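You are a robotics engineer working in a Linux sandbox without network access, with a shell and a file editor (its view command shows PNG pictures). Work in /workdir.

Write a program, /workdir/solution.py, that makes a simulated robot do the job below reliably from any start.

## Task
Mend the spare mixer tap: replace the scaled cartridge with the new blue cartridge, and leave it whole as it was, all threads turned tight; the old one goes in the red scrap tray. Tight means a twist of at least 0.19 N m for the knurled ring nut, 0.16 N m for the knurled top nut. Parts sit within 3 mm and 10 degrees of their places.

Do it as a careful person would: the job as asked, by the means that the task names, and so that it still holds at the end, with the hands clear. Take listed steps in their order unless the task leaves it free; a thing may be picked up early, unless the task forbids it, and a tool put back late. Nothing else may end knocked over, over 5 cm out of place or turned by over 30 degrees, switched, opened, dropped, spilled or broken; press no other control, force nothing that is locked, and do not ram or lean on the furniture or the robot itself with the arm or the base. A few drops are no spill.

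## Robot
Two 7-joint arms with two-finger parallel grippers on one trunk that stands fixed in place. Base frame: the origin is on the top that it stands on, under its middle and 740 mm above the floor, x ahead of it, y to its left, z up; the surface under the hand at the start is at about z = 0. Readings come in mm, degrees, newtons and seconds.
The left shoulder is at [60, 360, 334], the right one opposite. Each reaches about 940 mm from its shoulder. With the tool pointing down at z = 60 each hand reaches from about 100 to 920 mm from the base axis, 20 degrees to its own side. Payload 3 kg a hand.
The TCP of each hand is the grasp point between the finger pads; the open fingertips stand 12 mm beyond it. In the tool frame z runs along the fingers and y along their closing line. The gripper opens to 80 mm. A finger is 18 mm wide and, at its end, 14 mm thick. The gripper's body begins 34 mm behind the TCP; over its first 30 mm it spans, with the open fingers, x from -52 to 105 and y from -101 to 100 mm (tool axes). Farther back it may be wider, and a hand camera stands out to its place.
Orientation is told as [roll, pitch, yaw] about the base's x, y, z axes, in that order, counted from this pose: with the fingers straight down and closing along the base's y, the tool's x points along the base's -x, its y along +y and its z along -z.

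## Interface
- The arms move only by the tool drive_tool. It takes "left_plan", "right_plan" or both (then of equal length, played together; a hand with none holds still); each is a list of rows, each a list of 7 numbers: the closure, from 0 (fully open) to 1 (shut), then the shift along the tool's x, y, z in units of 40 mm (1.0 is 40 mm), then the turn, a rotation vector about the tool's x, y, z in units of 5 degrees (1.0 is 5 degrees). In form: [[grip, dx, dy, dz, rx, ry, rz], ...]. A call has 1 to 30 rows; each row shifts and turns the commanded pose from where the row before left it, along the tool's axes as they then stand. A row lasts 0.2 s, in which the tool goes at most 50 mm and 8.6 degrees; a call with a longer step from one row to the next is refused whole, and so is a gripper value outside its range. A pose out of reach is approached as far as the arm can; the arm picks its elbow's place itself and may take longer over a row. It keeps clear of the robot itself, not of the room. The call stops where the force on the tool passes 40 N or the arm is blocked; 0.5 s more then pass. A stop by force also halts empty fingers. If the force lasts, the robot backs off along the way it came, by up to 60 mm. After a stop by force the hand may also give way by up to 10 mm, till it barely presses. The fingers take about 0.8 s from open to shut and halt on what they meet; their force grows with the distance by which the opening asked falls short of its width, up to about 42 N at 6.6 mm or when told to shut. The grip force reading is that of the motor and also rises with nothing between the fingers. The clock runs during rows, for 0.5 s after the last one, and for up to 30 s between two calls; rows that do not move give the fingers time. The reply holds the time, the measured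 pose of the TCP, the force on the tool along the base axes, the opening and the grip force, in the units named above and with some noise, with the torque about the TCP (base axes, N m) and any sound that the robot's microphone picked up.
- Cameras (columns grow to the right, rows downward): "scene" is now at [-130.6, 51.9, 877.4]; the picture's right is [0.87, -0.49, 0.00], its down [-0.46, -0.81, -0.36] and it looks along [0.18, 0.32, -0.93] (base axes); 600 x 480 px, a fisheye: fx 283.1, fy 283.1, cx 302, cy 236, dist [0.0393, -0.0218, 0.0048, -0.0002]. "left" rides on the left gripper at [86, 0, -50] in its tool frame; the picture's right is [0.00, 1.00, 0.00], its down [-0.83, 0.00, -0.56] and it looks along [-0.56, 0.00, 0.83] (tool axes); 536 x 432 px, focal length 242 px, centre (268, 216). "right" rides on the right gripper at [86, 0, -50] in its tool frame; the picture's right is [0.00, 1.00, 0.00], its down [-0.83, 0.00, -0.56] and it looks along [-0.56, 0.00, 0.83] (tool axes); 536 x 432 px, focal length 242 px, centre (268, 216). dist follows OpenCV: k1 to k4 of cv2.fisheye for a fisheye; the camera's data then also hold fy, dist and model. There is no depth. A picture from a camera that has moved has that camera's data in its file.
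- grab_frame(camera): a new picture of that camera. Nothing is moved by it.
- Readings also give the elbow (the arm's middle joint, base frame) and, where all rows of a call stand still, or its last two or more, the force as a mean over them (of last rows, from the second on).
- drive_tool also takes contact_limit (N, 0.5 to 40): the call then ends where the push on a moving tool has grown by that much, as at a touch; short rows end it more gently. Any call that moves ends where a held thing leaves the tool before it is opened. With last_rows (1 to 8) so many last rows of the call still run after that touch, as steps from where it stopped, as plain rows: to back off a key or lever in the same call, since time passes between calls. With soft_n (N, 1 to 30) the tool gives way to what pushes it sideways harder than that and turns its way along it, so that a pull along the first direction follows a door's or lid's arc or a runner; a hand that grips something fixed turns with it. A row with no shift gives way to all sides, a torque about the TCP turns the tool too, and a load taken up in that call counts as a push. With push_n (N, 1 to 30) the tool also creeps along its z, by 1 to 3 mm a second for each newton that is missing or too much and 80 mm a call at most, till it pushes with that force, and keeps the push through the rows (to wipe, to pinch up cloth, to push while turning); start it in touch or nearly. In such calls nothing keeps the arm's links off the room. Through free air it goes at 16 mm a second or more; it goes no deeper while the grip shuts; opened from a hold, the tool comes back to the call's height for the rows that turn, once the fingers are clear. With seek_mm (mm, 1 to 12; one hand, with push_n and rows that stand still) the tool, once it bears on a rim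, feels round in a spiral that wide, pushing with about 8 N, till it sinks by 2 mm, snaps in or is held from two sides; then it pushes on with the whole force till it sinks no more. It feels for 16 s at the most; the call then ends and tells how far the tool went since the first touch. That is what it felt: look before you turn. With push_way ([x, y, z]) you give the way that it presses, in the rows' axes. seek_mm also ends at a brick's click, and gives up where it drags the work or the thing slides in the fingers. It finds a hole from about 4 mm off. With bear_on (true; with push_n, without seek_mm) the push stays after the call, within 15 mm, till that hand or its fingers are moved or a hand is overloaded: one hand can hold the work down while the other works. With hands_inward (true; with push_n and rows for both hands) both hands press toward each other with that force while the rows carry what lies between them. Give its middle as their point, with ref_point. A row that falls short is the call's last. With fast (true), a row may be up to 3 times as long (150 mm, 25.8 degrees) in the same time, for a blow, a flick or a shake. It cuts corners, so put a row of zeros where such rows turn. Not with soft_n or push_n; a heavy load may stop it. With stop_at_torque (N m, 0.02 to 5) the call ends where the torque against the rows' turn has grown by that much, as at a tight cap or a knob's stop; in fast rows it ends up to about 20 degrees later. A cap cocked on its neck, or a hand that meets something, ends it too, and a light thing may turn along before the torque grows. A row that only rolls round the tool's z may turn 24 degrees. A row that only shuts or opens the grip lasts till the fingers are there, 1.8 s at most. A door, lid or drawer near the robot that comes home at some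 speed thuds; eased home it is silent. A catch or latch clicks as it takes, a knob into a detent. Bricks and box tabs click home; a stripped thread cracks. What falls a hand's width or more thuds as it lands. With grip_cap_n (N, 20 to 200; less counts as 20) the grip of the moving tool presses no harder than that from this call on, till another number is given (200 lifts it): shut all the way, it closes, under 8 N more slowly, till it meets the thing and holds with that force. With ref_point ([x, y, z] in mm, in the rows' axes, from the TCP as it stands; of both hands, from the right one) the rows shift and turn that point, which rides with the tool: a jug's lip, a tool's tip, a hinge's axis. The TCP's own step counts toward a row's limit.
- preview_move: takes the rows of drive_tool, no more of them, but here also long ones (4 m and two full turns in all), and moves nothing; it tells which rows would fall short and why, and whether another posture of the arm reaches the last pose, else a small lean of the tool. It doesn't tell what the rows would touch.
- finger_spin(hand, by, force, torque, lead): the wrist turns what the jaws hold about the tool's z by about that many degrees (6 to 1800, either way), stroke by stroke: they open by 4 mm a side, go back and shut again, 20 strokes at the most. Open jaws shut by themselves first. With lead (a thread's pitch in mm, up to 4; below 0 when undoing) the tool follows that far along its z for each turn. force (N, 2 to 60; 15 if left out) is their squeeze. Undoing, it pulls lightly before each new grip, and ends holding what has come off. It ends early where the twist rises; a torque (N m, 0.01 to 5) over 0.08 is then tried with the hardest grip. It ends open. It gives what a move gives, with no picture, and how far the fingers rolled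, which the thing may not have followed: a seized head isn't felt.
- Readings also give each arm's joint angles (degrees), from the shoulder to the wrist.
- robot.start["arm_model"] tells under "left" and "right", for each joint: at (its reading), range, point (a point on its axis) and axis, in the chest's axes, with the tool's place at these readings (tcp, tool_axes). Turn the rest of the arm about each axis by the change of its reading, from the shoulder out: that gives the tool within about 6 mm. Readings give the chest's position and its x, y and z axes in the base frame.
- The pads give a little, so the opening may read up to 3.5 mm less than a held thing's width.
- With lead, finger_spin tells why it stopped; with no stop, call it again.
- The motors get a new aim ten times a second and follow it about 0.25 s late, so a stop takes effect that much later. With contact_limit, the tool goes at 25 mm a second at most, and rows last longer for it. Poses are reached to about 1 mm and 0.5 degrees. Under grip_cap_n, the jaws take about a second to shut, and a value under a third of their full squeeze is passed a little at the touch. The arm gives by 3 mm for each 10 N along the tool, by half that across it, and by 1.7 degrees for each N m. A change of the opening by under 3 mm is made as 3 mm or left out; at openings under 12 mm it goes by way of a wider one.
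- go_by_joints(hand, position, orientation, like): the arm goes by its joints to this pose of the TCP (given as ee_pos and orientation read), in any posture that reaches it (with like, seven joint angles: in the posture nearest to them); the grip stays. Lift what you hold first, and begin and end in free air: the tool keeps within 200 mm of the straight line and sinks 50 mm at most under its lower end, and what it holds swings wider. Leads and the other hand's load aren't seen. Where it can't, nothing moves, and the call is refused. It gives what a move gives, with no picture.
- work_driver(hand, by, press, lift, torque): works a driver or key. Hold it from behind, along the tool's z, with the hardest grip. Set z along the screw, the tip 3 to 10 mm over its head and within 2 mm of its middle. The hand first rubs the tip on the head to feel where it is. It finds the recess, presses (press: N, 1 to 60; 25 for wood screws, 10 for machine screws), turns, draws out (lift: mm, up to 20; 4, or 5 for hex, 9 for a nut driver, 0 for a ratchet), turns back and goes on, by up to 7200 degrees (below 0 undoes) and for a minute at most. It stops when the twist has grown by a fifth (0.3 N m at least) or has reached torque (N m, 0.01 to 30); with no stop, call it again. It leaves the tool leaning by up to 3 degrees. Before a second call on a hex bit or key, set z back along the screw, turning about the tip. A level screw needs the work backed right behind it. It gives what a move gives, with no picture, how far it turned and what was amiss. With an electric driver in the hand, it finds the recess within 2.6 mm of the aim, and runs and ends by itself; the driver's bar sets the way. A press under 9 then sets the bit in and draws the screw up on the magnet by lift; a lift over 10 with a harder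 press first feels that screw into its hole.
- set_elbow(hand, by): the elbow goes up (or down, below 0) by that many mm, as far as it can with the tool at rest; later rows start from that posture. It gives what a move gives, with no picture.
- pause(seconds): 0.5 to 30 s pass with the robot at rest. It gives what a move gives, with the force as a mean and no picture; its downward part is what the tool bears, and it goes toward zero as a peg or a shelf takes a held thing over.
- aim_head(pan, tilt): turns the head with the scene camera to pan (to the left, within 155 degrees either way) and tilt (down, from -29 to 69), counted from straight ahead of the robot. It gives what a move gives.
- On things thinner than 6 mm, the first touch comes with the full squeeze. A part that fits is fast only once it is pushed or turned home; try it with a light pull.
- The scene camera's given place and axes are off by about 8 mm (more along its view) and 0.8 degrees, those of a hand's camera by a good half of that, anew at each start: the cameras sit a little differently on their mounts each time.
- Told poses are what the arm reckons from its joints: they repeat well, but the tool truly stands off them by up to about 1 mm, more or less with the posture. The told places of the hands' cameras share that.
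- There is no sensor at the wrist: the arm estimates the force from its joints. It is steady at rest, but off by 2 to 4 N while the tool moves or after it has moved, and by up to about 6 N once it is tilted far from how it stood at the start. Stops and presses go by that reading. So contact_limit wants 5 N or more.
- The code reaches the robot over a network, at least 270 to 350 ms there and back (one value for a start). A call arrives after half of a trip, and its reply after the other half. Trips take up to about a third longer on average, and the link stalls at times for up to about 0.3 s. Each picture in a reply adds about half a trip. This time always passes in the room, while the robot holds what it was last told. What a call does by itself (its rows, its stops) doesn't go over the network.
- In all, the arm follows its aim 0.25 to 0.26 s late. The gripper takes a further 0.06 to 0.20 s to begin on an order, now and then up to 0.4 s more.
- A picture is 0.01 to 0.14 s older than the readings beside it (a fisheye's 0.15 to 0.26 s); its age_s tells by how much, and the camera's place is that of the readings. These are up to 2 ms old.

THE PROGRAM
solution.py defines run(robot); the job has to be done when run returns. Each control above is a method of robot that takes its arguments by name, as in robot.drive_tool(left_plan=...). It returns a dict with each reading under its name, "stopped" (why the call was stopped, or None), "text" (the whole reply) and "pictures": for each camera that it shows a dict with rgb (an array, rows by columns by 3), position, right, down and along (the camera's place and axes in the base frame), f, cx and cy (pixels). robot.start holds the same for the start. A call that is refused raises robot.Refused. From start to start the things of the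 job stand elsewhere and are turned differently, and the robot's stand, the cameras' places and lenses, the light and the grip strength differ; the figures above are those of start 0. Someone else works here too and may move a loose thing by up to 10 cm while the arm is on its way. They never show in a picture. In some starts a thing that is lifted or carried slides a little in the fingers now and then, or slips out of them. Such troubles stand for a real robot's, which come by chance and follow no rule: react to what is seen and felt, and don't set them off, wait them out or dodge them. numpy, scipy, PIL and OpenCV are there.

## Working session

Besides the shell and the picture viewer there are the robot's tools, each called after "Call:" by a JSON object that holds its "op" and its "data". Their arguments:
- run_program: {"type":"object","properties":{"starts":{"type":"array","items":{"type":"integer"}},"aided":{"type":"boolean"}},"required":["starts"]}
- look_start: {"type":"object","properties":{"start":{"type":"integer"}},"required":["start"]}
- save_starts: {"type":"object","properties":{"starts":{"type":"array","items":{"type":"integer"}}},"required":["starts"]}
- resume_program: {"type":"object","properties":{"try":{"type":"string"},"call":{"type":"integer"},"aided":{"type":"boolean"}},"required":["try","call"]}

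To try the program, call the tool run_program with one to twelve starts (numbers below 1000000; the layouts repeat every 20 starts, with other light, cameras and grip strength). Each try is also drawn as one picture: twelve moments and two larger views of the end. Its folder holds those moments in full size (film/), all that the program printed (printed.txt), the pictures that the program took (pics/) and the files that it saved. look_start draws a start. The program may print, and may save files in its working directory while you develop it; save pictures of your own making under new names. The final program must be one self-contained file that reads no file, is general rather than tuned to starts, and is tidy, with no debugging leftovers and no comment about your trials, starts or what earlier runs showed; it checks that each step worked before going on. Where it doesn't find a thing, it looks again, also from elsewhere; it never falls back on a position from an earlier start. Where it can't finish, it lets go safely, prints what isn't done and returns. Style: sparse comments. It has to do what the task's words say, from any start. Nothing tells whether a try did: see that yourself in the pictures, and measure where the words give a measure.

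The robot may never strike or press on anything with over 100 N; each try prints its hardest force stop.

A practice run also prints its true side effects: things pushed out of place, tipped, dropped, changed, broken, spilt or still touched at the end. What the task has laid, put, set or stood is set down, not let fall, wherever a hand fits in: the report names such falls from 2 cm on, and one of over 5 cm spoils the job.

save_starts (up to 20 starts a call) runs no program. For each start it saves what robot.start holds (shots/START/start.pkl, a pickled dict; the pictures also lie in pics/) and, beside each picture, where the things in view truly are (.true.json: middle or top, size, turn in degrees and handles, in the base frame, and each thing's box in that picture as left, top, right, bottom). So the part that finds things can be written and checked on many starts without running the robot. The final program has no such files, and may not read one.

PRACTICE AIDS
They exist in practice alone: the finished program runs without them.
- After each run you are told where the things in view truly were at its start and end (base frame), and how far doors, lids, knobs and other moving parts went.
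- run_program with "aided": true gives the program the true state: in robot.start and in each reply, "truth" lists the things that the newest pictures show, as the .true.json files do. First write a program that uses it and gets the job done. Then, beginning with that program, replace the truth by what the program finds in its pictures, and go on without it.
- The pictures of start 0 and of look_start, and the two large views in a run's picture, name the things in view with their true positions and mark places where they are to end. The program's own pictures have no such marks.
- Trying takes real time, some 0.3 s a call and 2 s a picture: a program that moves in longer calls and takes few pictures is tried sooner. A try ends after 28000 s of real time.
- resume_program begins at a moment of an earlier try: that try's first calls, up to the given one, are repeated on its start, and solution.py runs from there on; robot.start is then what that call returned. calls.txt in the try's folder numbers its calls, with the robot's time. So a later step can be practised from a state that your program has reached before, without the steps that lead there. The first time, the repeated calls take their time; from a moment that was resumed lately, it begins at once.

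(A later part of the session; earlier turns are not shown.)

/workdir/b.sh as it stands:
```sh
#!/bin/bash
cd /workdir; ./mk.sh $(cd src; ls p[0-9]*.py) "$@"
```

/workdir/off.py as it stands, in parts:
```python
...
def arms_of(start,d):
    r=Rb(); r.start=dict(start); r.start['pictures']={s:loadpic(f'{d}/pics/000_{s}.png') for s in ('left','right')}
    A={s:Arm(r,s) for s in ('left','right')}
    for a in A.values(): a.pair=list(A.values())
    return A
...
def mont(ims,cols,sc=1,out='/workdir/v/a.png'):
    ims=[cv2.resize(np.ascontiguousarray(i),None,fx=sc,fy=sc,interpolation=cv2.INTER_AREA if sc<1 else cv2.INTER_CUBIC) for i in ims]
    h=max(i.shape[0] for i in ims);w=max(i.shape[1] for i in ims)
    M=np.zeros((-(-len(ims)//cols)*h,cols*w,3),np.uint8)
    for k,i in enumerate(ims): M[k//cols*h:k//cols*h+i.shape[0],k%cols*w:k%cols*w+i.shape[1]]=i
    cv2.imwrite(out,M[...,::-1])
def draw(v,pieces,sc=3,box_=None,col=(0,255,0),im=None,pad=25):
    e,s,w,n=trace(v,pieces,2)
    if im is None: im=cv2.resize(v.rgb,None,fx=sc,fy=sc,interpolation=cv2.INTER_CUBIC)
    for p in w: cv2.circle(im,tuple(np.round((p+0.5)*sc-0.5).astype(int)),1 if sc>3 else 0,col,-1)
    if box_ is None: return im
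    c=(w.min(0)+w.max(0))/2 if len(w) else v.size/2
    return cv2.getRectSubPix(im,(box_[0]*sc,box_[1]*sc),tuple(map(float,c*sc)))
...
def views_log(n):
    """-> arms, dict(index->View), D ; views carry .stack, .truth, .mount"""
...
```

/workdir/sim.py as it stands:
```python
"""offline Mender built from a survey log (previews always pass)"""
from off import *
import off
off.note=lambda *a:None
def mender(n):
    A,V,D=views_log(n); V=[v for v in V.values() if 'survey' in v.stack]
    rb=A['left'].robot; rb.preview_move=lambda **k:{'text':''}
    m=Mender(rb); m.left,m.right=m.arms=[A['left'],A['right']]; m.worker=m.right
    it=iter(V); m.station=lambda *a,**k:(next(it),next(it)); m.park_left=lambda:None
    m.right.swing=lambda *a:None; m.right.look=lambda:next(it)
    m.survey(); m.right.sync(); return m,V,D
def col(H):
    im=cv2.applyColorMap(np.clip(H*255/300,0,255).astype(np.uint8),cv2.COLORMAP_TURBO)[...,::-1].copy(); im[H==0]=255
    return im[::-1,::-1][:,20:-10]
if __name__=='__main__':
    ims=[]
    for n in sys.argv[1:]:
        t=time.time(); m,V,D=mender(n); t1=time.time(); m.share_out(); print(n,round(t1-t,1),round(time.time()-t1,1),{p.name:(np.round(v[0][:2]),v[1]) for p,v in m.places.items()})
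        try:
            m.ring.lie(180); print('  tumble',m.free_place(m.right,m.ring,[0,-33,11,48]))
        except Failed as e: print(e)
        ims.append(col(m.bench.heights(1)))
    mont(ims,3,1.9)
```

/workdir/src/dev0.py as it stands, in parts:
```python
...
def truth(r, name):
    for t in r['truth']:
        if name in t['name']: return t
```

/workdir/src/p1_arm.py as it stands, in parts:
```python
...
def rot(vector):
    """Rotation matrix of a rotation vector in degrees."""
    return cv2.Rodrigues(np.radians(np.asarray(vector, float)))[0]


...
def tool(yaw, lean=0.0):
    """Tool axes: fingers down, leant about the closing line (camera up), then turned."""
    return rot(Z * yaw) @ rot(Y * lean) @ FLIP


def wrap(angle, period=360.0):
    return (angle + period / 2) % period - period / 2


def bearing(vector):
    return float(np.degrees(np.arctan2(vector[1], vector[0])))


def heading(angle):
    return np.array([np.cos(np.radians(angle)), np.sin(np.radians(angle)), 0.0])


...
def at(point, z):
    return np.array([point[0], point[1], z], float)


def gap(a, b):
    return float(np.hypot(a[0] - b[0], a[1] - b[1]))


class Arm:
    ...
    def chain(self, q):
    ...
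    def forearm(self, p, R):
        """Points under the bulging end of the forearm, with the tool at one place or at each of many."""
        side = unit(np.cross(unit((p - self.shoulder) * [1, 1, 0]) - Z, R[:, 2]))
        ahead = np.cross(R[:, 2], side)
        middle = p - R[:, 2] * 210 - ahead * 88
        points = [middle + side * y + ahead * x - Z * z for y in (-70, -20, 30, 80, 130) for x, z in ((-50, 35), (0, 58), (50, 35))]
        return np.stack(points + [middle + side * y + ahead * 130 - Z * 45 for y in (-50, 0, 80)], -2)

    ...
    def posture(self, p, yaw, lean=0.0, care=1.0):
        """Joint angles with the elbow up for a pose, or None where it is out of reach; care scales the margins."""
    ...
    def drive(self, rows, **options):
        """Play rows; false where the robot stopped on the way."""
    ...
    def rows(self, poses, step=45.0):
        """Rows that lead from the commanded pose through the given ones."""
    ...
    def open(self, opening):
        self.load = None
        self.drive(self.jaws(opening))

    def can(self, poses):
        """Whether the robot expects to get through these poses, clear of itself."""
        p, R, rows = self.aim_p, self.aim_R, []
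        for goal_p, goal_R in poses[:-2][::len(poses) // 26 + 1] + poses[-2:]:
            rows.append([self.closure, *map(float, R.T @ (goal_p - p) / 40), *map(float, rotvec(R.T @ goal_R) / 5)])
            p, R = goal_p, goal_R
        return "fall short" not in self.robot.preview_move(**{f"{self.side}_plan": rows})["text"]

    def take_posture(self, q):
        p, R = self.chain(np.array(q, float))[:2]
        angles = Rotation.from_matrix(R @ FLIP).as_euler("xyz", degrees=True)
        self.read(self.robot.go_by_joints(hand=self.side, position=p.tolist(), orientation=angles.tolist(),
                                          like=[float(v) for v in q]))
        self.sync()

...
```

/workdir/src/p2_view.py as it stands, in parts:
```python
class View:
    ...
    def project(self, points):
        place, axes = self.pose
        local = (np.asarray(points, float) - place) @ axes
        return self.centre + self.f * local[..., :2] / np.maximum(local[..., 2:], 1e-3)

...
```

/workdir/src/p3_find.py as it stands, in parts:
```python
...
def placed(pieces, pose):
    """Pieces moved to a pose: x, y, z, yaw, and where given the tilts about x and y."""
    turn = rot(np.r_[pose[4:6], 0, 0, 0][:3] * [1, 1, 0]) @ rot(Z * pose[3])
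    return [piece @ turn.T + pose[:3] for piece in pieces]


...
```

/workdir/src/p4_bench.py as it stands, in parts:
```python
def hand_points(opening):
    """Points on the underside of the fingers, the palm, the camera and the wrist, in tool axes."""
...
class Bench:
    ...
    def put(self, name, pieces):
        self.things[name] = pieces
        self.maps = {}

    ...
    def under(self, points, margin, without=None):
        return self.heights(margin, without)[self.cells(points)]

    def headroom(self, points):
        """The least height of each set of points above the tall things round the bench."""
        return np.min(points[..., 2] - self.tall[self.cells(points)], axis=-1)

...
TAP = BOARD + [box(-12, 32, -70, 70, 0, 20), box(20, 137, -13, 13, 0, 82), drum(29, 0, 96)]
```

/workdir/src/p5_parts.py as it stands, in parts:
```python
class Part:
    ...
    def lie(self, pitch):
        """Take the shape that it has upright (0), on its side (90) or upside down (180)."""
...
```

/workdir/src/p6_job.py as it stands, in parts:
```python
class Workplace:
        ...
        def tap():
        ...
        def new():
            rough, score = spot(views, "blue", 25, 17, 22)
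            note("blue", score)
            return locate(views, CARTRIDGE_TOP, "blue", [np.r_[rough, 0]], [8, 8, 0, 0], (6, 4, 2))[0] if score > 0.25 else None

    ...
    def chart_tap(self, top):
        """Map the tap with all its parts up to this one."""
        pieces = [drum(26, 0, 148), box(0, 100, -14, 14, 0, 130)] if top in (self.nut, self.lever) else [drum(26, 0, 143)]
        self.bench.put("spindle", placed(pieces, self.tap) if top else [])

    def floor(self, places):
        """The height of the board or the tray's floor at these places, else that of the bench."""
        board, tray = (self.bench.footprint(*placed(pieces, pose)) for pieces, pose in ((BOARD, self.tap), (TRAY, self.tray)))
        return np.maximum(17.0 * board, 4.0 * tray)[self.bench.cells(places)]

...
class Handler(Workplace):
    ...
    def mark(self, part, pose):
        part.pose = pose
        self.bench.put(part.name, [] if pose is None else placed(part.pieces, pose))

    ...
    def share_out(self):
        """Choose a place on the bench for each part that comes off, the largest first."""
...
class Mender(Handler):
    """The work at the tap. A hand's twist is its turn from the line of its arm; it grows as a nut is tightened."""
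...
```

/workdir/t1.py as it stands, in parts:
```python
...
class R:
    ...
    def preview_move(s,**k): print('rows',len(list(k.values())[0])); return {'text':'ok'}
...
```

```bash
cd /workdir; for d in runs/039*; do echo == $d; grep -E "^[0-9]+ (dropped|OK|FAIL|slid|moved|plan|tumble|go|draw_out|seek)" $d/notes.txt | sed -e 's/np.float64//g;s/np.int64//g;s/array//g;s/stopped in row.*//' | tr -s ' ' | cut -c1-190; done
```

```text
== runs/039_start100
120 dropped top nut r at[232.3 -5.1 177.7] lean0 w0.0 inhand[ 0.2 0. 32.7] tilt0 
144 OK top nut (([140., 50., 8.]), -50.0, 0)
160 dropped lever r at[232.8 -5.2 172.5] lean0 w0.0 inhand[ 1. 0.4 47.5] tilt11 
207 OK lever (([188.55, 171.03, 8. ]), 164.0, 0)
221 dropped dome r at[360.1 110.1 124.2] lean0 w0.0 inhand[ -0.3 45.3 110.3] tilt180 
239 OK dome (([372., 154., 14.]), 11.0, 180)
276 dropped ring nut r at[259.4 192.7 119. ] lean0 w0.0 
333 FAIL ring nut the ring nut was not found [259.4 192.7 0. 0. ] None
352 dropped old cartridge r at[195.9 48. 161.5] lean-0 w0.0 
376 FAIL old cartridge the old cartridge lies where it cannot be taken [192.48 102.32 0. 297.51] None
382 plan dome 180 right (180, (0, -15), (([260., 260., 22.]), (240), -32), (([340. , 370. , 25.96]), (225), 56))
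408 plan dome 180 right (180, (0, -15), (([260., 260., 22.]), (240), -32), (([340. , 370. , 25.96]), (225), 56))
440 slide dome 180 right [361.79 131.95 39. ] 345 0 [-25. -43.3 0. ] 0.3 [ 0.3 -1.2 7.1]
441 slid [-24.69 -42.95 -2.3 ] [1.5 2. 0.2]
479 moved [ 0.99 -1.4 0. 0. ]
484 plan dome 180 right (180, (160, 15), (([260., 270., 22.]), (255), -32), (([340. , 370. , 25.96]), (225), 56))
518 tumble -0.76 [-0.5 0.5 3.6]
536 go False 
539 go False 
543 go False 
546 go False 
550 go False 
554 go False 
559 go False 
562 go False 
566 go False 
569 go False 
573 go False 
576 go False 
580 go False 
583 go False 
587 go False 
591 go False 
596 go False 
599 go False 
603 go False 
606 go False 
610 go False 
613 go False 
617 go False 
620 go False 
624 go False 
628 go False 
633 go False 
636 go False 
640 go False 
678 FAIL dome the dome was not found [342.99 374.13 0. 45. ] (([343., 377., 26.]), 135.0, 90)
689 slide lever 0 right [200.08 181.63 28.3 ] 150 0 [20.71 77.27 0. ] 0.1 [-0.6 -1.5 5.1]
690 slid [1.82 6.97 0.2 ] [0.1 0.6 7. ]
720 moved [ 2.66 7.17 0. 353.81]
720 FAIL lever the lever lies where it cannot be taken [191.64 177.7 0. 338.69] (([190.91, 177.98, 8. ]), 158.0, 0)
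757 OK top nut (([340., 129., 8.]), -65.0, 0)
800 slide new cartridge 90 right [365.22 193.53 46.6 ] 0 0 [-69.28 40. 0. ] 0.2 [-1.1 -1.7 4.6]
801 slid [-68.82 40.37 -2.7 ] [0.3 0.8 1.2]
823 moved [-19.12 0.49 0. -0.95]
831 slide new cartridge 90 right [345.82 194.35 46.6 ] 0 0 [-56.57 56.57 0. ] 0.5 [-2.3 0.6 3.3]
832 slid [-15.42 16.75 0.5 ] [-0.9 -0.6 2.4]
853 moved [-10.64 12.85 0. 0.56]
858 plan new cartridge 90 right (180, ((219.08542253573543), 30), (([270. , 250. , 17.3]), (210), -32), (([280. , 190. , 49.57]), (90), 56))
893 tumble 0.23 [-1. -1. 2.5]
944 dropped new cartridge r at[278.8 191.5 133.3] lean-0 w0.0 inhand[-3.6 1.6 97.3] tilt0 
1003 OK new cartridge (([231.5 , -4.95, 149. ]), -88.0, 0)
== runs/039_start105
117 dropped top nut r at[282.4 44.7 177.2] lean-0 w0.0 inhand[-0.4 0. 32.2] tilt0 
145 OK top nut (([371., 250., 8.]), -41.0, 0)
160 dropped lever r at[379.8 50.5 154.7] lean0 w0.0 inhand[ 4.9 -27.1 146.7] tilt0 
198 OK lever (([395.97, 28.55, 8. ]), -106.0, 0)
211 dropped dome r at[190.9 80.7 180.4] lean0 w0.0 inhand[ 97.2 -20.1 166.3] tilt180 
236 OK dome (([92., 74., 14.]), -109.0, 180)
268 dropped ring nut r at[282.1 45.5 173.3] lean-0 w0.0 inhand[ 0.1 -0.6 69.3] tilt0 
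294 OK ring nut (([161., 90., 8.]), -96.0, 0)
311 dropped old cartridge r at[246.7 174.3 149.3] lean-0 w0.0 inhand[ 14.8 52.6 113.4] tilt0 
353 FAIL old cartridge the old cartridge was not found [246.7 174.3 0. 0. ] (([192.84, 163.49, 36. ]), 6.0, 0)
379 OK ring nut (([422., 171., 8.]), -89.0, 0)
384 plan dome 180 right (180, (240, -15), (([310., 310., 22.]), (195), -32), (([270. , 360. , 25.96]), (345), 56))
417 go True 
425 tumble 0.74 [0.7 0.8 3.9]
462 go False 
477 FAIL dome the dome was not found [265.64 361.1 0. 165. ] (([264., 365., 26.]), 75.0, 90)
502 OK lever (([381.36, 18. , 8. ]), 150.0, 0)
539 OK top nut (([400., 89., 8.]), -131.0, 0)
571 dropped new cartridge r at[365.3 162.2 161. ] lean0 w0.0 inhand[ 0.4 -1. 125. ] tilt0 
631 OK new cartridge (([282.5 , 45.05, 149. ]), -88.0, 1)
== runs/039_start109
120 dropped top nut r at[205.3 90.4 176.2] lean0 w0.0 inhand[-29.6 103.7 167.6] tilt0 
160 OK top nut (([100., 109., 8.]), -81.0, 0)
175 dropped lever r at[186.4 147. 124. ] lean-0 w0.0 inhand[ -3. -29.5 116.1] tilt0 
205 OK lever (([206.83, 124.91, 8. ]), -129.0, 0)
218 dropped dome r at[281.6 44.8 179.7] lean-0 w0.0 inhand[-0.4 0.1 75.7] tilt0 
244 OK dome (([360., 161., 14.]), 149.0, 0)
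276 dropped ring nut r at[282.8 45. 173.2] lean-0 w0.0 inhand[ 4.6 0.8 63.2] tilt25 
301 OK ring nut (([163., 166., 8.]), 120.0, 0)
318 dropped old cartridge r at[286. 240.8 146.6] lean0 w0.0 inhand[-87.4 28.6 124.5] tilt90 
513 OK old cartridge (([295.49, 332.13, 22. ]), -85.0, 90)
538 OK ring nut (([160., 171., 8.]), 120.0, 0)
564 OK dome (([390., 201., 14.]), -61.0, 0)
564 FAIL lever the lever lies where it cannot be taken [206.7 124.96 0. 50.94] (([206.83, 124.91, 8. ]), -129.0, 0)
602 OK top nut (([369., 109., 8.]), -5.0, 0)
626 go True 
630 dropped new cartridge r at[112.3 65.3 118.3] lean30 w0.0 inhand[-52.8 -0.9 64.6] tilt0 
686 OK new cartridge (([282.5 , 45.05, 149. ]), -88.0, 0)
== runs/039_start96
119 dropped top nut r at[293.7 184.7 158.9] lean0 w0.0 inhand[60.1 8.8 28.9] tilt5 
168 FAIL top nut the top nut was not found [293.7 184.7 0. 0. ] (([291., 124., 130.]), -79.0, 5)
183 dropped lever r at[281.5 44.3 173.1] lean0 w0.0 inhand[-194.6 -21.1 165.4] tilt176 
223 OK lever (([92.3 , 91.87, 7. ]), 173.0, 176)
237 dropped dome r at[319.2 163.2 155.3] lean-0 w0.0 inhand[-72.4 18.5 141. ] tilt180 
262 OK dome (([392., 177., 14.]), 80.0, 180)
296 dropped ring nut r at[268.8 219.8 111.9] lean-0 w0.0 inhand[ 4.2 7.9 103.9] tilt180 
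317 OK ring nut (([267., 211., 8.]), -21.0, 180)
332 dropped old cartridge r at[257.4 87.2 164.8] lean-0 w0.0 inhand[-15.6 105.6 146.4] tilt90 
356 FAIL old cartridge the old cartridge lies where it cannot be taken [174.7 134.53 0. 344.9 ] (([164.46, 138.64, 18. ]), -104.0, 90)
362 plan ring nut 180 right (180, (140, 15), (([280. , 280. , 17.3]), (240), -32), (([320. , 280. , 23.34]), (210), 56))
394 FAIL ring nut a part slipped out of the fingers [319.8 281.3 0. 0. ] (([280., 282., 8.]), 79.0, 180)
404 plan dome 180 right (180, (200, 30), (([280., 260., 22.]), (240), -32), (([320. , 280. , 25.96]), (210), 56))
441 tumble 9.94 [-1.3 0.6 1.6]
466 plan dome 180 right (180, (40, -32), None, (([320. , 280. , 25.96]), (210), 56))
491 plan dome 180 right (180, (40, -32), None, (([320. , 280. , 25.96]), (210), 56))
523 plan dome 180 right (180, (40, -32), None, (([320. , 280. , 25.96]), (210), 56))
548 plan dome 180 right (180, (40, -32), None, (([320. , 280. , 25.96]), (210), 56))
580 plan dome 180 right (180, (40, -32), None, (([320. , 280. , 25.96]), (210), 56))
599 tumble 13.44 [-0.1 1.2 2.2]
623 plan dome 180 right (180, (40, -32), None, (([320. , 280. , 25.96]), (210), 56))
642 tumble 13.24 [0.4 1.3 3.5]
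670 plan dome 180 right (180, (40, -32), None, (([320. , 280. , 25.96]), (210), 56))
708 plan dome 180 right (0, (220, 45), None, (([270. , 240. , 31.77]), (240), -43))
730 tumble -1.07 [-2.9 -0.1 2.5]
756 plan dome 180 right (180, (160, 15), (([280., 280., 22.]), (240), -32), (([320. , 280. , 25.96]), (210), 56))
771 FAIL dome a part slipped out of the fingers [275.2 268.3 0. 0. ] (([258., 222., 14.]), 63.0, 180)
799 OK lever (([158.7 , 59.87, 7. ]), 7.0, 176)
813 draw_out new cartridge [62. 9.5] [20 15 10 5] [390. 120. 49.]
868 dropped new cartridge r at[385.3 121.9 134. ] lean0 w0.0 inhand[-7.3 -7.6 98. ] tilt0 
934 OK new cartridge (([281.5 , 45.03, 148. ]), -89.0, 0)
```

```bash
cd /workdir
cat > t26.py <<'E'
from off import *
A,V,D=views_log('039_start109')
def solve(self,p,goal,q):
    q=np.array(q,float); free=[0,1,3,4,5,6]
    for _ in range(60):
        tcp,R,axes,points=self.chain(q)
        error=np.r_[(p-tcp)/300,cv2.Rodrigues(goal@R.T)[0].ravel()]
        if np.abs(error).max()<2e-3:
            low,high=self.model["range"].T
            q[6]=wrap(q[6]-(low[6]+high[6])/2)+(low[6]+high[6])/2
            return q,np.minimum(q-low,high-q)
        J=np.c_[np.cross(axes,tcp-points)/300,axes][free].T
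        q[free]+=np.clip(np.degrees(np.linalg.solve(J.T@J+1e-4*np.eye(6),J.T@error)),-25,25)
    return None,None
np.set_printoptions(suppress=True,precision=0,linewidth=200)
if __name__=='__main__':
  r=A['right']; print(r.model['range'].T, r.model['at'])
  for M in ([400,0,450],[450,0,420]):
   for phi in (90,135,180):
    for psi in (0,45,90):
        z=rot(Y*-psi)@np.array([0,np.sin(np.radians(phi/2)),-np.cos(np.radians(phi/2))]); y=rot(Y*-psi)@X
        R=np.array([np.cross(y,z),y,z]).T
        out=[]
        q,room=solve(r,np.array(M,float),R,[r.sense*30,15,0,110,0,55,0])
        print(M,phi,psi,z.round(1)*10,q,room, r.chain(q)[3][3] if q is not None else '')
E
python t26.py
```

```text
[[-164.  -99. -164.    6. -164.  -33. -209.]
 [ 164.   99.  164.  174.  164.  179.  119.]] [ 30.   5.   5. 111.  -0.  64.  35.]
[400, 0, 450] 90 0 [ 0.  7. -7.] [ 39. -26.   0. 138.  49.  47. 101.] [125.  73. 164.  36. 115.  80.  18.] [  11. -399.  654.]
[400, 0, 450] 90 45 [ 5.  7. -5.] [ 57. -28.   0. 149.  70.  -2.  57.] [107.  71. 164.  25.  94.  31.  62.] [  18. -425.  651.]
[400, 0, 450] 90 90 [ 7.  7. -0.] [ 48.  -9.   0. 160.   4. -61.  88.] [116.  90. 164.  14. 160. -28.  31.] [  81. -337.  659.]
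[400, 0, 450] 135 0 [ 0.  9. -4.] [ 35. -27.   0. 144.  82.  50.  73.] [129.  72. 164.  30.  82.  83.  46.] [   4. -399.  653.]
[400, 0, 450] 135 45 [ 3.  9. -3.] [ 43. -30.   0. 147. 106.  30.  15.] [121.  69. 164.  27.  58.  63. 104.] [  -3. -419.  649.]
[400, 0, 450] 135 90 [ 4.  9. -0.] [ 42. -30.   0. 151. 137.  40. -54.] [122.  69. 164.  23.  27.  73. 155.] [  -5. -418.  649.]
[400, 0, 450] 180 0 [ 0. 10. -0.] [ 29. -24.   0. 148. 108.  66.  51.] [135.  75. 164.  26.  56.  99.  68.] [  16. -385.  657.]
[400, 0, 450] 180 45 [ 0. 10. -0.] [ 29. -24.   0. 148. 108.  66.   6.] [135.  75. 164.  26.  56.  99. 113.] [  16. -385.  657.]
[400, 0, 450] 180 90 [ 0. 10. -0.] [ 29. -24.   0. 148. 108.  66. -39.] [135.  75. 164.  26.  56.  99. 158.] [  16. -385.  657.]
[450, 0, 420] 90 0 [ 0.  7. -7.] [ 35. -17.   0. 133.  52.  47.  93.] [129.  82. 164.  41. 112.  80.  26.] [  50. -367.  660.]
[450, 0, 420] 90 45 [ 5.  7. -5.] [ 51. -19.   0. 140.  97.   3.  26.] [113.  80. 164.  34.  67.  36.  93.] [  44. -380.  660.]
[450, 0, 420] 90 90 [ 7.  7. -0.] None None 
[450, 0, 420] 135 0 [ 0.  9. -4.] [ 30. -17.   0. 138.  84.  53.  67.] [134.  82. 164.  36.  80.  86.  52.] [  49. -366.  660.]
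[450, 0, 420] 135 45 [ 3.  9. -3.] [ 37. -21.   0. 143. 108.  37.   9.] [127.  78. 164.  31.  56.  70. 110.] [  33. -380.  659.]
[450, 0, 420] 135 90 [ 4.  9. -0.] [ 35. -20.   0. 147. 134.  48. -55.] [129.  79. 164.  27.  30.  81. 154.] [  35. -378.  659.]
[450, 0, 420] 180 0 [ 0. 10. -0.] [ 25. -13.   0. 142. 107.  71.  48.] [139.  86. 164.  32.  57. 104.  71.] [  70. -355.  660.]
[450, 0, 420] 180 45 [ 0. 10. -0.] [ 25. -13.   0. 142. 107.  71.   3.] [139.  86. 164.  32.  57. 104. 116.] [  70. -355.  660.]
[450, 0, 420] 180 90 [ 0. 10. -0.] [ 25. -13.   0. 142. 107.  71. -42.] [139.  86. 164.  32.  57. 104. 161.] [  70. -355.  660.]
```

```bash
cd /workdir; cat > t27.py <<'E'
from off import *
ims=[]
for n,name,a,b in (('039_start96','loose chrome lever',183,225),('039_start109','loose chrome lever',175,206),('039_start105','scaled cartridge',311,353)):
    A,V,D=views_log(n)
    for i,v in V.items():
        if a<=i<=b and name in v.truth:
            c=np.array(v.truth[name]['centre'],float)
            if 'lever' in name: c-=heading(v.truth[name]['yaw']+180)*25
            px=v.project(c); ims.append(cv2.resize(cv2.getRectSubPix(v.rgb,(130,110),tuple(map(float,px))),None,fx=2,fy=2,interpolation=cv2.INTER_CUBIC))
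    print(n,len(ims))
mont(ims,6,1)
E
python t27.py; grep -E "^3[1-5][0-9] spy" runs/039_start105/notes.txt | cut -c1-200
```

```text
039_start96 6
039_start109 11
039_start105 18
317 spy old cartridge v1 0.68p0e[-24.1 -64.4] 0.61p90e[0.6 8. ] 0.54p0e[ 103.9 -152.7] moved55 tilt0
329 spy old cartridge v2 0.45p0e[-30.4 -78.7] 0.41p90e[ -5.7 -63.9] 0.38p90e[-14.2 -38.4] moved69 tilt0
335 spy old cartridge v4 0.60p0e[0.1 2.7] 0.55p90e[-122.7 -117.7] 0.44p90e[-13.9 -37.6] moved55 tilt0
341 spy old cartridge v5 0.58p0e[-0.   2.7] 0.43p90e[-14.2 -38. ] 0.42p90e[-70.9 -64. ] moved55 tilt0
347 spy old cartridge v6 0.54p0e[0.  3.1] 0.41p0e[  55.6 -154. ] 0.41p90e[-70.6 -64. ] moved55 tilt0
353 spy old cartridge v7 0.55p0e[-0.   3.4] 0.42p90e[-64.8 -93.9] 0.41p90e[-70.8 -64. ] moved55 tilt0
```

View /workdir/v/a.png

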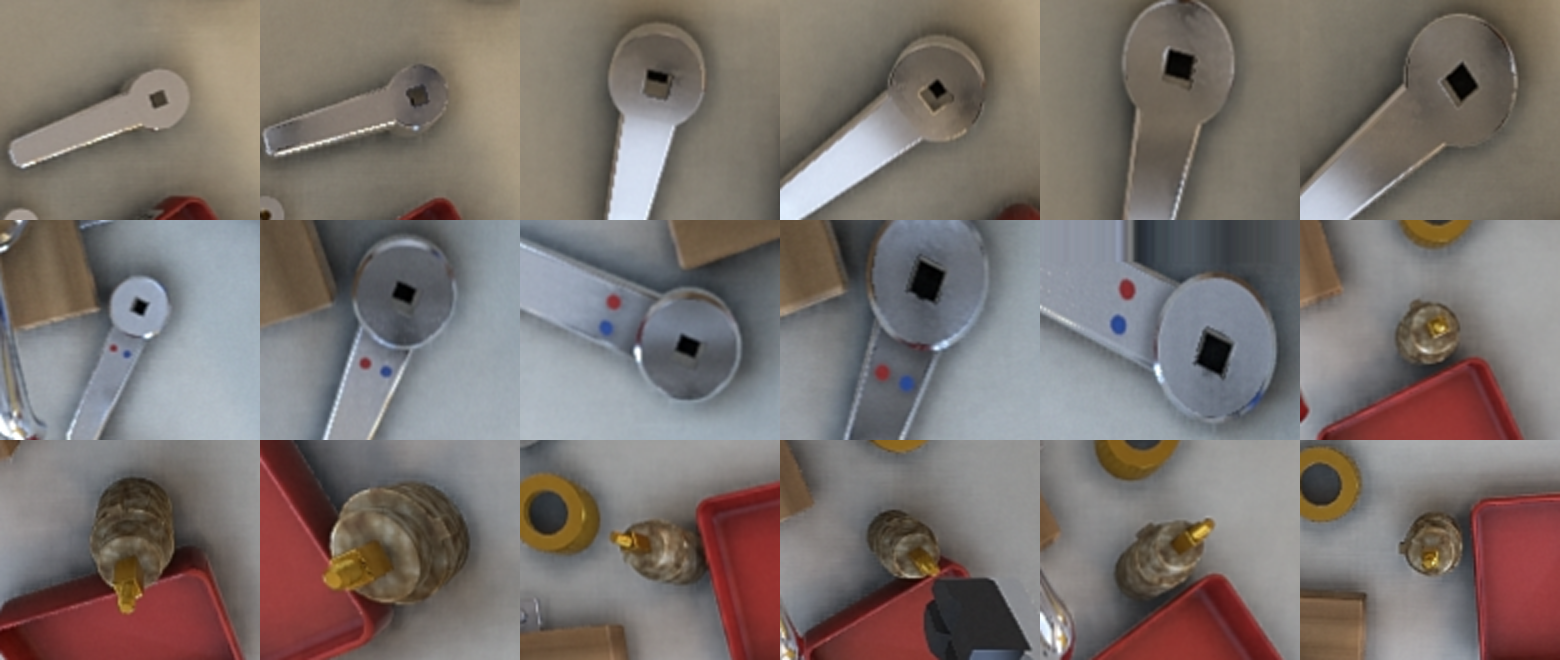

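```bash
cd /workdir; cat > src/x10.py <<'E'


def _solve(self,p,goal,q):
    q=np.array(q,float); free=[0,1,3,4,5,6]
    for _ in range(60):
        tcp,R,axes,points=self.chain(q)
        error=np.r_[(p-tcp)/300,cv2.Rodrigues(goal@R.T)[0].ravel()]
        if np.abs(error).max()<2e-3:
            low,high=self.model["range"].T
            q[6]=wrap(q[6]-(low[6]+high[6])/2)+(low[6]+high[6])/2
            return q
        J=np.c_[np.cross(axes,tcp-points)/300,axes][free].T
        q[free]+=np.clip(np.degrees(np.linalg.solve(J.T@J+1e-4*np.eye(6),J.T@error)),-25,25)
def _steps(self):
    def job():
        M=np.array([420.,0,430]); L,Rr=self.arms
        for phi,rolls in ((180,[(0,90),(180,90),(0,0)]),(150,[(0,90),(180,90)]),(90,[(0,0),(180,0),(180,180)]),(110,[(0,0),(180,0)])):
          for ra,rb in rolls:
            F={}
            for arm,s,roll in ((Rr,1,ra),(L,-1,rb)):
                z=rot(Y*-30)@np.array([0,s*np.sin(np.radians(phi/2)),-np.cos(np.radians(phi/2))]); y=rot(Y*-30)@X*s
                R=np.array([np.cross(y,z),y,z]).T@rot(Z*roll); F[arm]=R
                q=_solve(arm,M-z*90,R,[arm.sense*30*s,15,0,110,0,55,0])
                try: arm.take_posture(q)
                except Exception as e: print('refused',arm.side,str(e)[:200])
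            Rr.open(25); L.open(40)
            Rr.drive(Rr.rows([(M,F[Rr])]))
            out=[]
            for d in (80,60,45,30,15,0):
                out.append((d,L.can([(M-F[L][:,2]*d,F[L])])))
            print(phi,ra,rb,'camA',F[Rr][:,0].round(1),'camB',F[L][:,0].round(1),out,Rr.q,L.q)
            if not out[-1][1]:
                p,R=L.aim_p,L.aim_R
                print(self.robot.preview_move(left_plan=[[0.5,0,0,90/40,0,0,0]])['text'][:400])
            Rr.drive(Rr.rows([(M-F[Rr][:,2]*90,F[Rr])]))
    yield "test", job
Mender.steps = _steps
Mender.withdraw=lambda s:None
E
./b.sh dev1.py dev2.py x10.py
```

```text
1937 ../solution.py
```

Call:
{"op": "run_program", "data": {"starts": [1]}}

```text
start 1: the program ran to its end; ended at 149 s after 120 calls; force stops 0; side effects: none; picture: runs/040_start1/film.png
truly, at the start (base frame, mm): blue cartridge middle [155.0, 164.0, 36.0], turned 70.0 degrees; loose chrome lever middle [282.0, 85.0, 125.0], turned -90.0 degrees; chrome dome middle [282.0, 45.0, 103.0], turned -90.0 degrees; knurled top nut middle [282.0, 45.0, 141.0], turned -90.0 degrees; mend scrap top [282.0, 285.0, 4.0], turned -90.0 degrees; vent tube middle [462.0, -93.0, 51.0], turned 90.0 degrees; tap leaflet middle [529.0, 230.0, 133.0], turned -97.0 degrees; vent tube middle [462.0, -155.0, 51.0], turned 90.0 degrees; vent tube middle [462.0, -217.0, 51.0], turned 90.0 degrees; vent stand middle [462.0, -155.0, 23.0], turned -90.0 degrees; green baby bottle middle [357.0, -100.0, 55.0], turned -70.0 degrees; red scrap tray middle [282.0, 285.0, 13.0], turned -90.0 degrees; yellow baby bottle middle [357.0, -183.0, 55.0], turned -50.0 degrees
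truly, at the end (base frame, mm): blue cartridge middle [155.0, 164.0, 36.0], turned 70.0 degrees; loose chrome lever middle [282.0, 85.0, 125.0], turned -90.0 degrees; chrome dome middle [282.0, 45.0, 103.0], turned -90.0 degrees; knurled top nut middle [282.0, 45.0, 141.0], turned -90.0 degrees; mend scrap top [282.0, 285.0, 4.0], turned -90.0 degrees; vent tube middle [462.0, -93.0, 51.0], turned 90.0 degrees; vent tube middle [462.0, -155.0, 51.0], turned 90.0 degrees; vent tube middle [462.0, -217.0, 51.0], turned 90.0 degrees; green baby bottle middle [357.0, -100.0, 55.0], turned -70.0 degrees; tap leaflet middle [529.0, 230.0, 133.0], turned -97.0 degrees; yellow baby bottle middle [357.0, -183.0, 55.0], turned -50.0 degrees
180 0 90 camA [-0.5  0.   0.9] camB [-0.9 -0.  -0.5] [(80, True), (60, True), (45, True), (30, True), (15, True), (0, True)] [ 19.3 -18.6   7.5 146.6 108.4  70.9  19.2] [ 13.2 -24.6  -0.9 152.4  97.3  80.  -68.4]
180 180 90 camA [ 0.5 -0.  -0.9] camB [-0.9 -0.  -0.5] [(80, True), (60, True), (45, True), (30, True), (15, True), (0, True)] [  18.5  -18.5    8.2  146.6  108.7   71.5 -160.7] [ 13.2 -24.5  -0.9 152.4  97.3  80.  -68.4]
180 0 0 camA [-0.5  0.   0.9] camB [-0.5 -0.   0.9] [(80, True), (60, True), (45, True), (30, True), (15, True), (0, True)] [ 19.2 -18.9   7.7 146.8 109.   71.   19.5] [ 13.8 -24.6  -1.3 152.5  97.5  79.5  21.5]
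150 0 90 camA [-0.5  0.3  0.8] camB [-0.9 -0.  -0.5] [(80, True), (60, True), (45, True), (30, True), (15, True), (0, True)] [ 25.6 -24.1   7.8 146.1 103.7  50.8  27.9] [ 20.6 -35.8   0.1 153.6  91.1  59.  -55.3]
150 180 90 camA [ 0.5 -0.3 -0.8] camB [-0.9 -0.  -0.5] [(80, True), (60, True), (45, True), (30, True), (15, True), (0, True)] [  25.2  -24.2    8.4  146.2  103.8   50.8 -151.9] [ 20.6 -35.8   0.1 153.6  91.1  59.  -55.3]
90 0 0 camA [-0.4  0.7  0.6] camB [-0.4 -0.7  0.6] [(80, True), (60, True), (45, True), (30, True), (15, True), (0, True)] [ 51.5 -26.   -3.  147.1  55.3  13.5  76.3] [ 40.4 -43.    0.2 152.5  42.6  27.2  87. ]
90 180 0 camA [ 0.4 -0.7 -0.6] camB [-0.4 -0.7  0.6] [(80, True), (60, True), (45, True), (30, True), (15, True), (0, True)] [  54.9  -26.3   -6.1  147.6   51.7   11.9 -101.1] [ 40.4 -43.    0.2 152.5  42.6  27.2  87. ]
90 180 180 camA [ 0.4 -0.7 -0.6] camB [ 0.4  0.7 -0.6] [(80, True), (60, True), (45, True), (30, True), (15, True), (0, True)] [  54.4  -26.1   -5.7  147.5   52.4   12.1 -101.8] [ 41.8 -43.1  -0.8 152.7  41.2  26.4 -92.1]
110 0 0 camA [-0.4  0.6  0.7] camB [-0.4 -0.6  0.7] [(80, True), (60, True), (45, True), (30, True), (15, True), (0, True)] [ 41.6 -25.7   3.2 144.8  83.5  23.4  49.3] [ 34.7 -42.4   1.1 152.8  67.   33.4  62.9]
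110 180 0 camA [ 0.4 -0.6 -0.7] camB [-0.4 -0.6  0.7] [(80, True), (60, True), (45, True), (30, True), (15, True), (0, True)] [  44.6  -25.6    0.7  144.8   82.2   22.3 -129.9] [ 34.7 -42.4   1.1 152.8  67.   33.4  62.9]
The tap is mended.
```

```bash
cd /workdir
cat > t28.py <<'E'
"""cache offline menders (after share_out) -> men/N.pkl"""
from sim import *
from multiprocessing import Pool
os.makedirs('men',exist_ok=True)
def f(n):
    m,V,D=mender(n); m.use=lambda a:a; m.share_out()
    b=m.bench
    pickle.dump(dict(seen=b.seen,tall=b.tall,things=b.things,tap=m.tap,tray=m.tray,new=m.new.pose,places={p.name:v for p,v in m.places.items()},run=n),open(f'men/{int(n.split("start")[1])%20}.pkl','wb')); return n
runs={}
for d in sorted(glob.glob('runs/03[3-9]*')):
    if os.path.exists(d+'/log.pkl'): runs[int(d.split('start')[1])%20]=d[5:]
print(sorted(runs))
with Pool(4) as p: print(p.map(f,list(runs.values())))
E
nproc; time python t28.py 2>&1 | tail -5
```

```text
2
[0, 1, 2, 3, 4, 5, 6, 7, 8, 9, 10, 11, 13, 14, 15, 16, 17, 18, 19]
['038_start122', '038_start127', '038_start110', '038_start113', '034_start94', '033_start95', '039_start96', '038_start117', '038_start118', '034_start99', '038_start123', '038_start128', '034_start111', '039_start100', '035_start101', '037_start104', '039_start105', '037_start106', '039_start109']
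real	1m24.549s
user	2m35.594s
sys	0m4.891s
```

```bash
cd /workdir; cat > t29.py <<'E'
from sim import *
from multiprocessing import Pool
D0=lg.load('039_start109'); 
def load(k):
    S=pickle.load(open(f'men/{k}.pkl','rb')); A=arms_of(D0[1]['start'],D0[0]); rb=A['left'].robot; rb.preview_move=lambda **k:{'text':''}
    m=Mender(rb); m.use=lambda a:a; b=m.bench; b.seen,b.tall,b.things=S['seen'],S['tall'],dict(S['things']); m.tap,m.tray=S['tap'],S['tray']; m.axis,m.spout=at(m.tap,0),m.tap[3]
    m.azimuth=bearing(m.axis-m.right.shoulder); m.new.pose=S['new']; m.places={}
    for p in (m.nut,m.lever,m.dome,m.ring):
        b.put(f'place of {p.name}',[]); q,y=S['places'][p.name]; m.mark(p,np.r_[at(q,0),y])
    m.chart_tap(None); m.right.aim_p=np.array([300.,100,250]); return m
def landing(m,part,rng,goal,pieces):
    while True:
        c=m.axis+(at(goal,0)-m.axis)*rng.uniform(0,1)+at(rng.normal(0,45,2),0); yaw=rng.uniform(0,360)
        pts=np.concatenate([np.linspace(q.mean(0),q,5).reshape(-1,3) for q in placed(pieces,np.r_[c,yaw])])
        fl=m.floor(c); u=m.bench.under(pts,0,part.name)
        loc=(pts-m.axis)@rot(Z*m.spout); u=np.where((u==82)&(loc[:,0]>35),m.floor(pts),u)
        if u.max()<=fl+0.5 and (fl<17 or m.floor(pts).mean()>12): return np.r_[at(c,fl),yaw]
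def ok(m,part,pose,holds,margin,turns,names=()):
    keep={n:m.bench.things[n] for n in names}
    for n in names: m.bench.put(n,[])
    try:
      for spot,w,off in holds:
        pts=hand_points(w+16); p0=placed([np.array([spot],float)],pose)[0][0]
        for lean in (0,15,-15,30,-30,42):
            for t in turns:
                yaw=pose[3]+t; R=tool(yaw,lean); p=p0+tool(yaw)@off
                p[2]=max(p[2],pose[2]+2+12*np.cos(np.radians(lean))+9*np.sin(np.radians(abs(lean))))
                if m.bench.room(pts@R.T+p,margin,part.name)>(5 if margin>0 else 1):
                    for arm in m.arms:
                        if m.bench.headroom(arm.forearm(p,R))>5 and gap(p,m.left.shoulder)>175 and arm.posture(p,yaw,lean) is not None: return True
      return False
    finally:
        for n in names: m.bench.put(n,keep[n])
ALL=np.arange(0,360,10); O=np.zeros(3)
def f(k):
    m=load(k); rng=np.random.default_rng(k); out={}
    for key,part,pitch in (('nut',m.nut,180),('dome',m.dome,180),('ring',m.ring,0),('lever',m.lever,0),('old90',m.old,90),('old0',m.old,0)):
        home=part.pose; part.lie(pitch); res=[]
        for _ in range(8):
            pose=landing(m,part,rng,m.tray if home is None else home,part.pieces); g,w=part.grip,part.width
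            nom=[([0,0,g],w,O)]; turns=ALL if key not in('lever','old90') else [0,180] if key=='old90' else [t+d for t in(0,180) for d in range(-40,41,10)]
            if key=='lever': extra=[([x,0,14],21,O) for x in (35,50,70)]; et=[0,180]
            elif key=='old90': extra=[([x,0,17.3],34.6,O) for x in (-24,-32,-42)]+[([15,0,17.3],9.5,O)]; et=[0,180]
            elif key=='old0': extra=[([0,0,62],9.5,O),([0,0,73],6,O)]; et=ALL
            else: extra=[([0,0,g],w,X*s) for s in (-7,7)]+[([0,0,part.height+6],w,O)]; et=ALL
            mis=[t+d for t in(0,180) for d in (-24,-12,0,12,24)] if len(et)==2 else ALL
            wall=[([0,0,part.height+4],6,Y*s*(w/2-3)) for s in(-1,1)] if key in('dome','ring') else []
            own=[p.name for p in (m.nut,m.lever,m.dome,m.ring,m.new) if p is not part]
            tests=[lambda:ok(m,part,pose,nom,5,turns),lambda:ok(m,part,pose,extra,5,et),lambda:ok(m,part,pose,extra+wall,5,mis),lambda:ok(m,part,pose,nom,0,turns) or ok(m,part,pose,extra+wall,0,mis),
                   lambda:ok(m,part,pose,nom,0,turns,own) or ok(m,part,pose,extra+wall,0,mis,own)]
            lv=next((i for i,t in enumerate(tests) if t()),5); res.append((lv,k,pose.round(),((pose[:3]-m.axis)@rot(Z*m.spout)).round()))
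        out[key]=res; part.lie(0)
    return out
if __name__=='__main__':
    with Pool(2) as p: R=p.map(f,[0,1,2,3,4,5,6,7,8,9,10,11,13,14,15,16,17,18,19])
    pickle.dump(R,open('cov.pkl','wb'))
    for key in R[0]:
        lv=np.array([x[0] for r in R for x in r[key]]); print(key,np.round(np.cumsum(np.bincount(lv,minlength=6))/len(lv),2))
E
time python t29.py
```

```text
nut [0.5 0.6 0.6 0.8 0.9 1. ]
dome [0.7 0.9 0.9 1.  1.  1. ]
ring [0.5 0.6 0.8 0.9 0.9 1. ]
lever [0.5 0.6 0.7 0.8 0.9 1. ]
old90 [0.1 0.1 0.2 0.6 0.7 1. ]
old0 [0.9 0.9 0.9 0.9 0.9 1. ]
real	0m23.614s
user	0m44.520s
sys	0m0.192s
```

```bash
cd /workdir; cat > t30.py <<'E'
import pickle,numpy as np
R=pickle.load(open('cov.pkl','rb'))
for key in R[0]:
    lv=np.array([x[0] for r in R for x in r[key]]); print(key,np.round(100*np.cumsum(np.bincount(lv,minlength=6))/len(lv)).astype(int))
    print('   ',' '.join(f"L{x[1]}({x[3][0]:.0f},{x[3][1]:.0f},{x[3][2]:.0f})" for r in R for x in r[key] if x[0]==5)[:700])
E
python t30.py
```

```text
nut [ 49  59  59  84  89 100]
    L1(95,33,0) L4(46,68,0) L6(-101,2,0) L7(-36,43,17) L7(-67,-137,0) L7(93,-32,0) L8(90,32,0) L8(172,100,0) L10(-40,73,0) L14(-99,8,0) L15(47,-36,17) L16(59,32,17) L17(-101,4,0) L17(-42,70,0) L19(65,-63,0) L19(93,28,0)
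dome [ 72  90  94  97  97 100]
    L2(-103,-15,0) L2(-103,-11,0) L7(-15,98,0) L13(-53,125,0)
ring [ 49  57  76  88  88 100]
    L1(60,-96,0) L2(-47,88,0) L2(-66,94,0) L2(67,41,17) L2(-10,103,0) L2(-37,79,0) L4(111,217,0) L7(-110,128,0) L7(-104,167,0) L7(-99,132,0) L7(-113,145,0) L13(-63,77,0) L13(-40,103,0) L13(-24,112,0) L13(-67,142,0) L13(-58,76,0) L17(74,-76,0) L17(58,-94,0)
lever [ 51  61  71  85  88 100]
    L0(113,46,0) L1(71,34,17) L2(-118,153,0) L2(-29,89,0) L5(-100,-29,0) L7(-91,110,0) L7(-81,40,0) L7(-108,140,0) L7(-148,223,0) L8(-10,110,0) L8(-16,118,0) L9(149,184,0) L10(44,-215,0) L11(-65,-72,0) L13(-110,169,0) L13(-151,94,0) L18(-82,-14,0) L18(-58,-159,0)
old90 [  5  12  24  64  72 100]
    L0(40,122,0) L0(21,120,0) L0(87,63,0) L0(-83,43,0) L0(7,104,0) L1(128,37,0) L2(96,48,0) L2(136,75,0) L5(187,12,4) L5(269,63,0) L6(134,41,0) L7(116,-50,0) L7(131,97,0) L7(132,46,0) L7(121,97,0) L7(29,90,0) L7(94,63,0) L7(127,93,0) L8(94,-87,0) L8(148,-49,0) L8(127,-40,0) L8(70,-73,0) L9(246,81,0) L9(302,81,0) L9(42,-88,0) L10(216,18,4) L10(114,149,0) L10(208,80,0) L10(166,69,0) L10(225,-16,4) L11(115,64,0) L11(293,84,0) L13(159,11,0) L13(91,67,0) L14(42,-83,0) L14(-80,-43,0) L14(236,154,0) L15(175,64,0) L16(113,52,0) L16(27,93,0) L18(31,91,0) L18(106,86,0) L19(60,-86,0)
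old0 [ 86  90  90  92  92 100]
    L1(214,108,0) L4(308,55,0) L4(191,68,4) L4(187,106,4) L8(216,93,0) L10(250,1,4) L10(158,77,0) L10(249,3,4) L10(246,0,4) L13(53,80,0) L15(178,92,0) L16(182,138,4)
```

```bash
cd /workdir; cat > t31.py <<'E'
from off import *
A,V,D=views_log('038_start96'); tap=D['state']['tap']; ims=[]
for i in (330,348,354,359):
    v=V[i]; ims.append(draw(v,placed(TAP,tap),2))
vs=[v for v in V.values() if 'survey' in v.stack][-4:]
ims+= [draw(v,placed(TAP,tap),2) for v in vs[:2]]
mont(ims,3,0.62)
E
python t31.py
```

```text
(no output)
```

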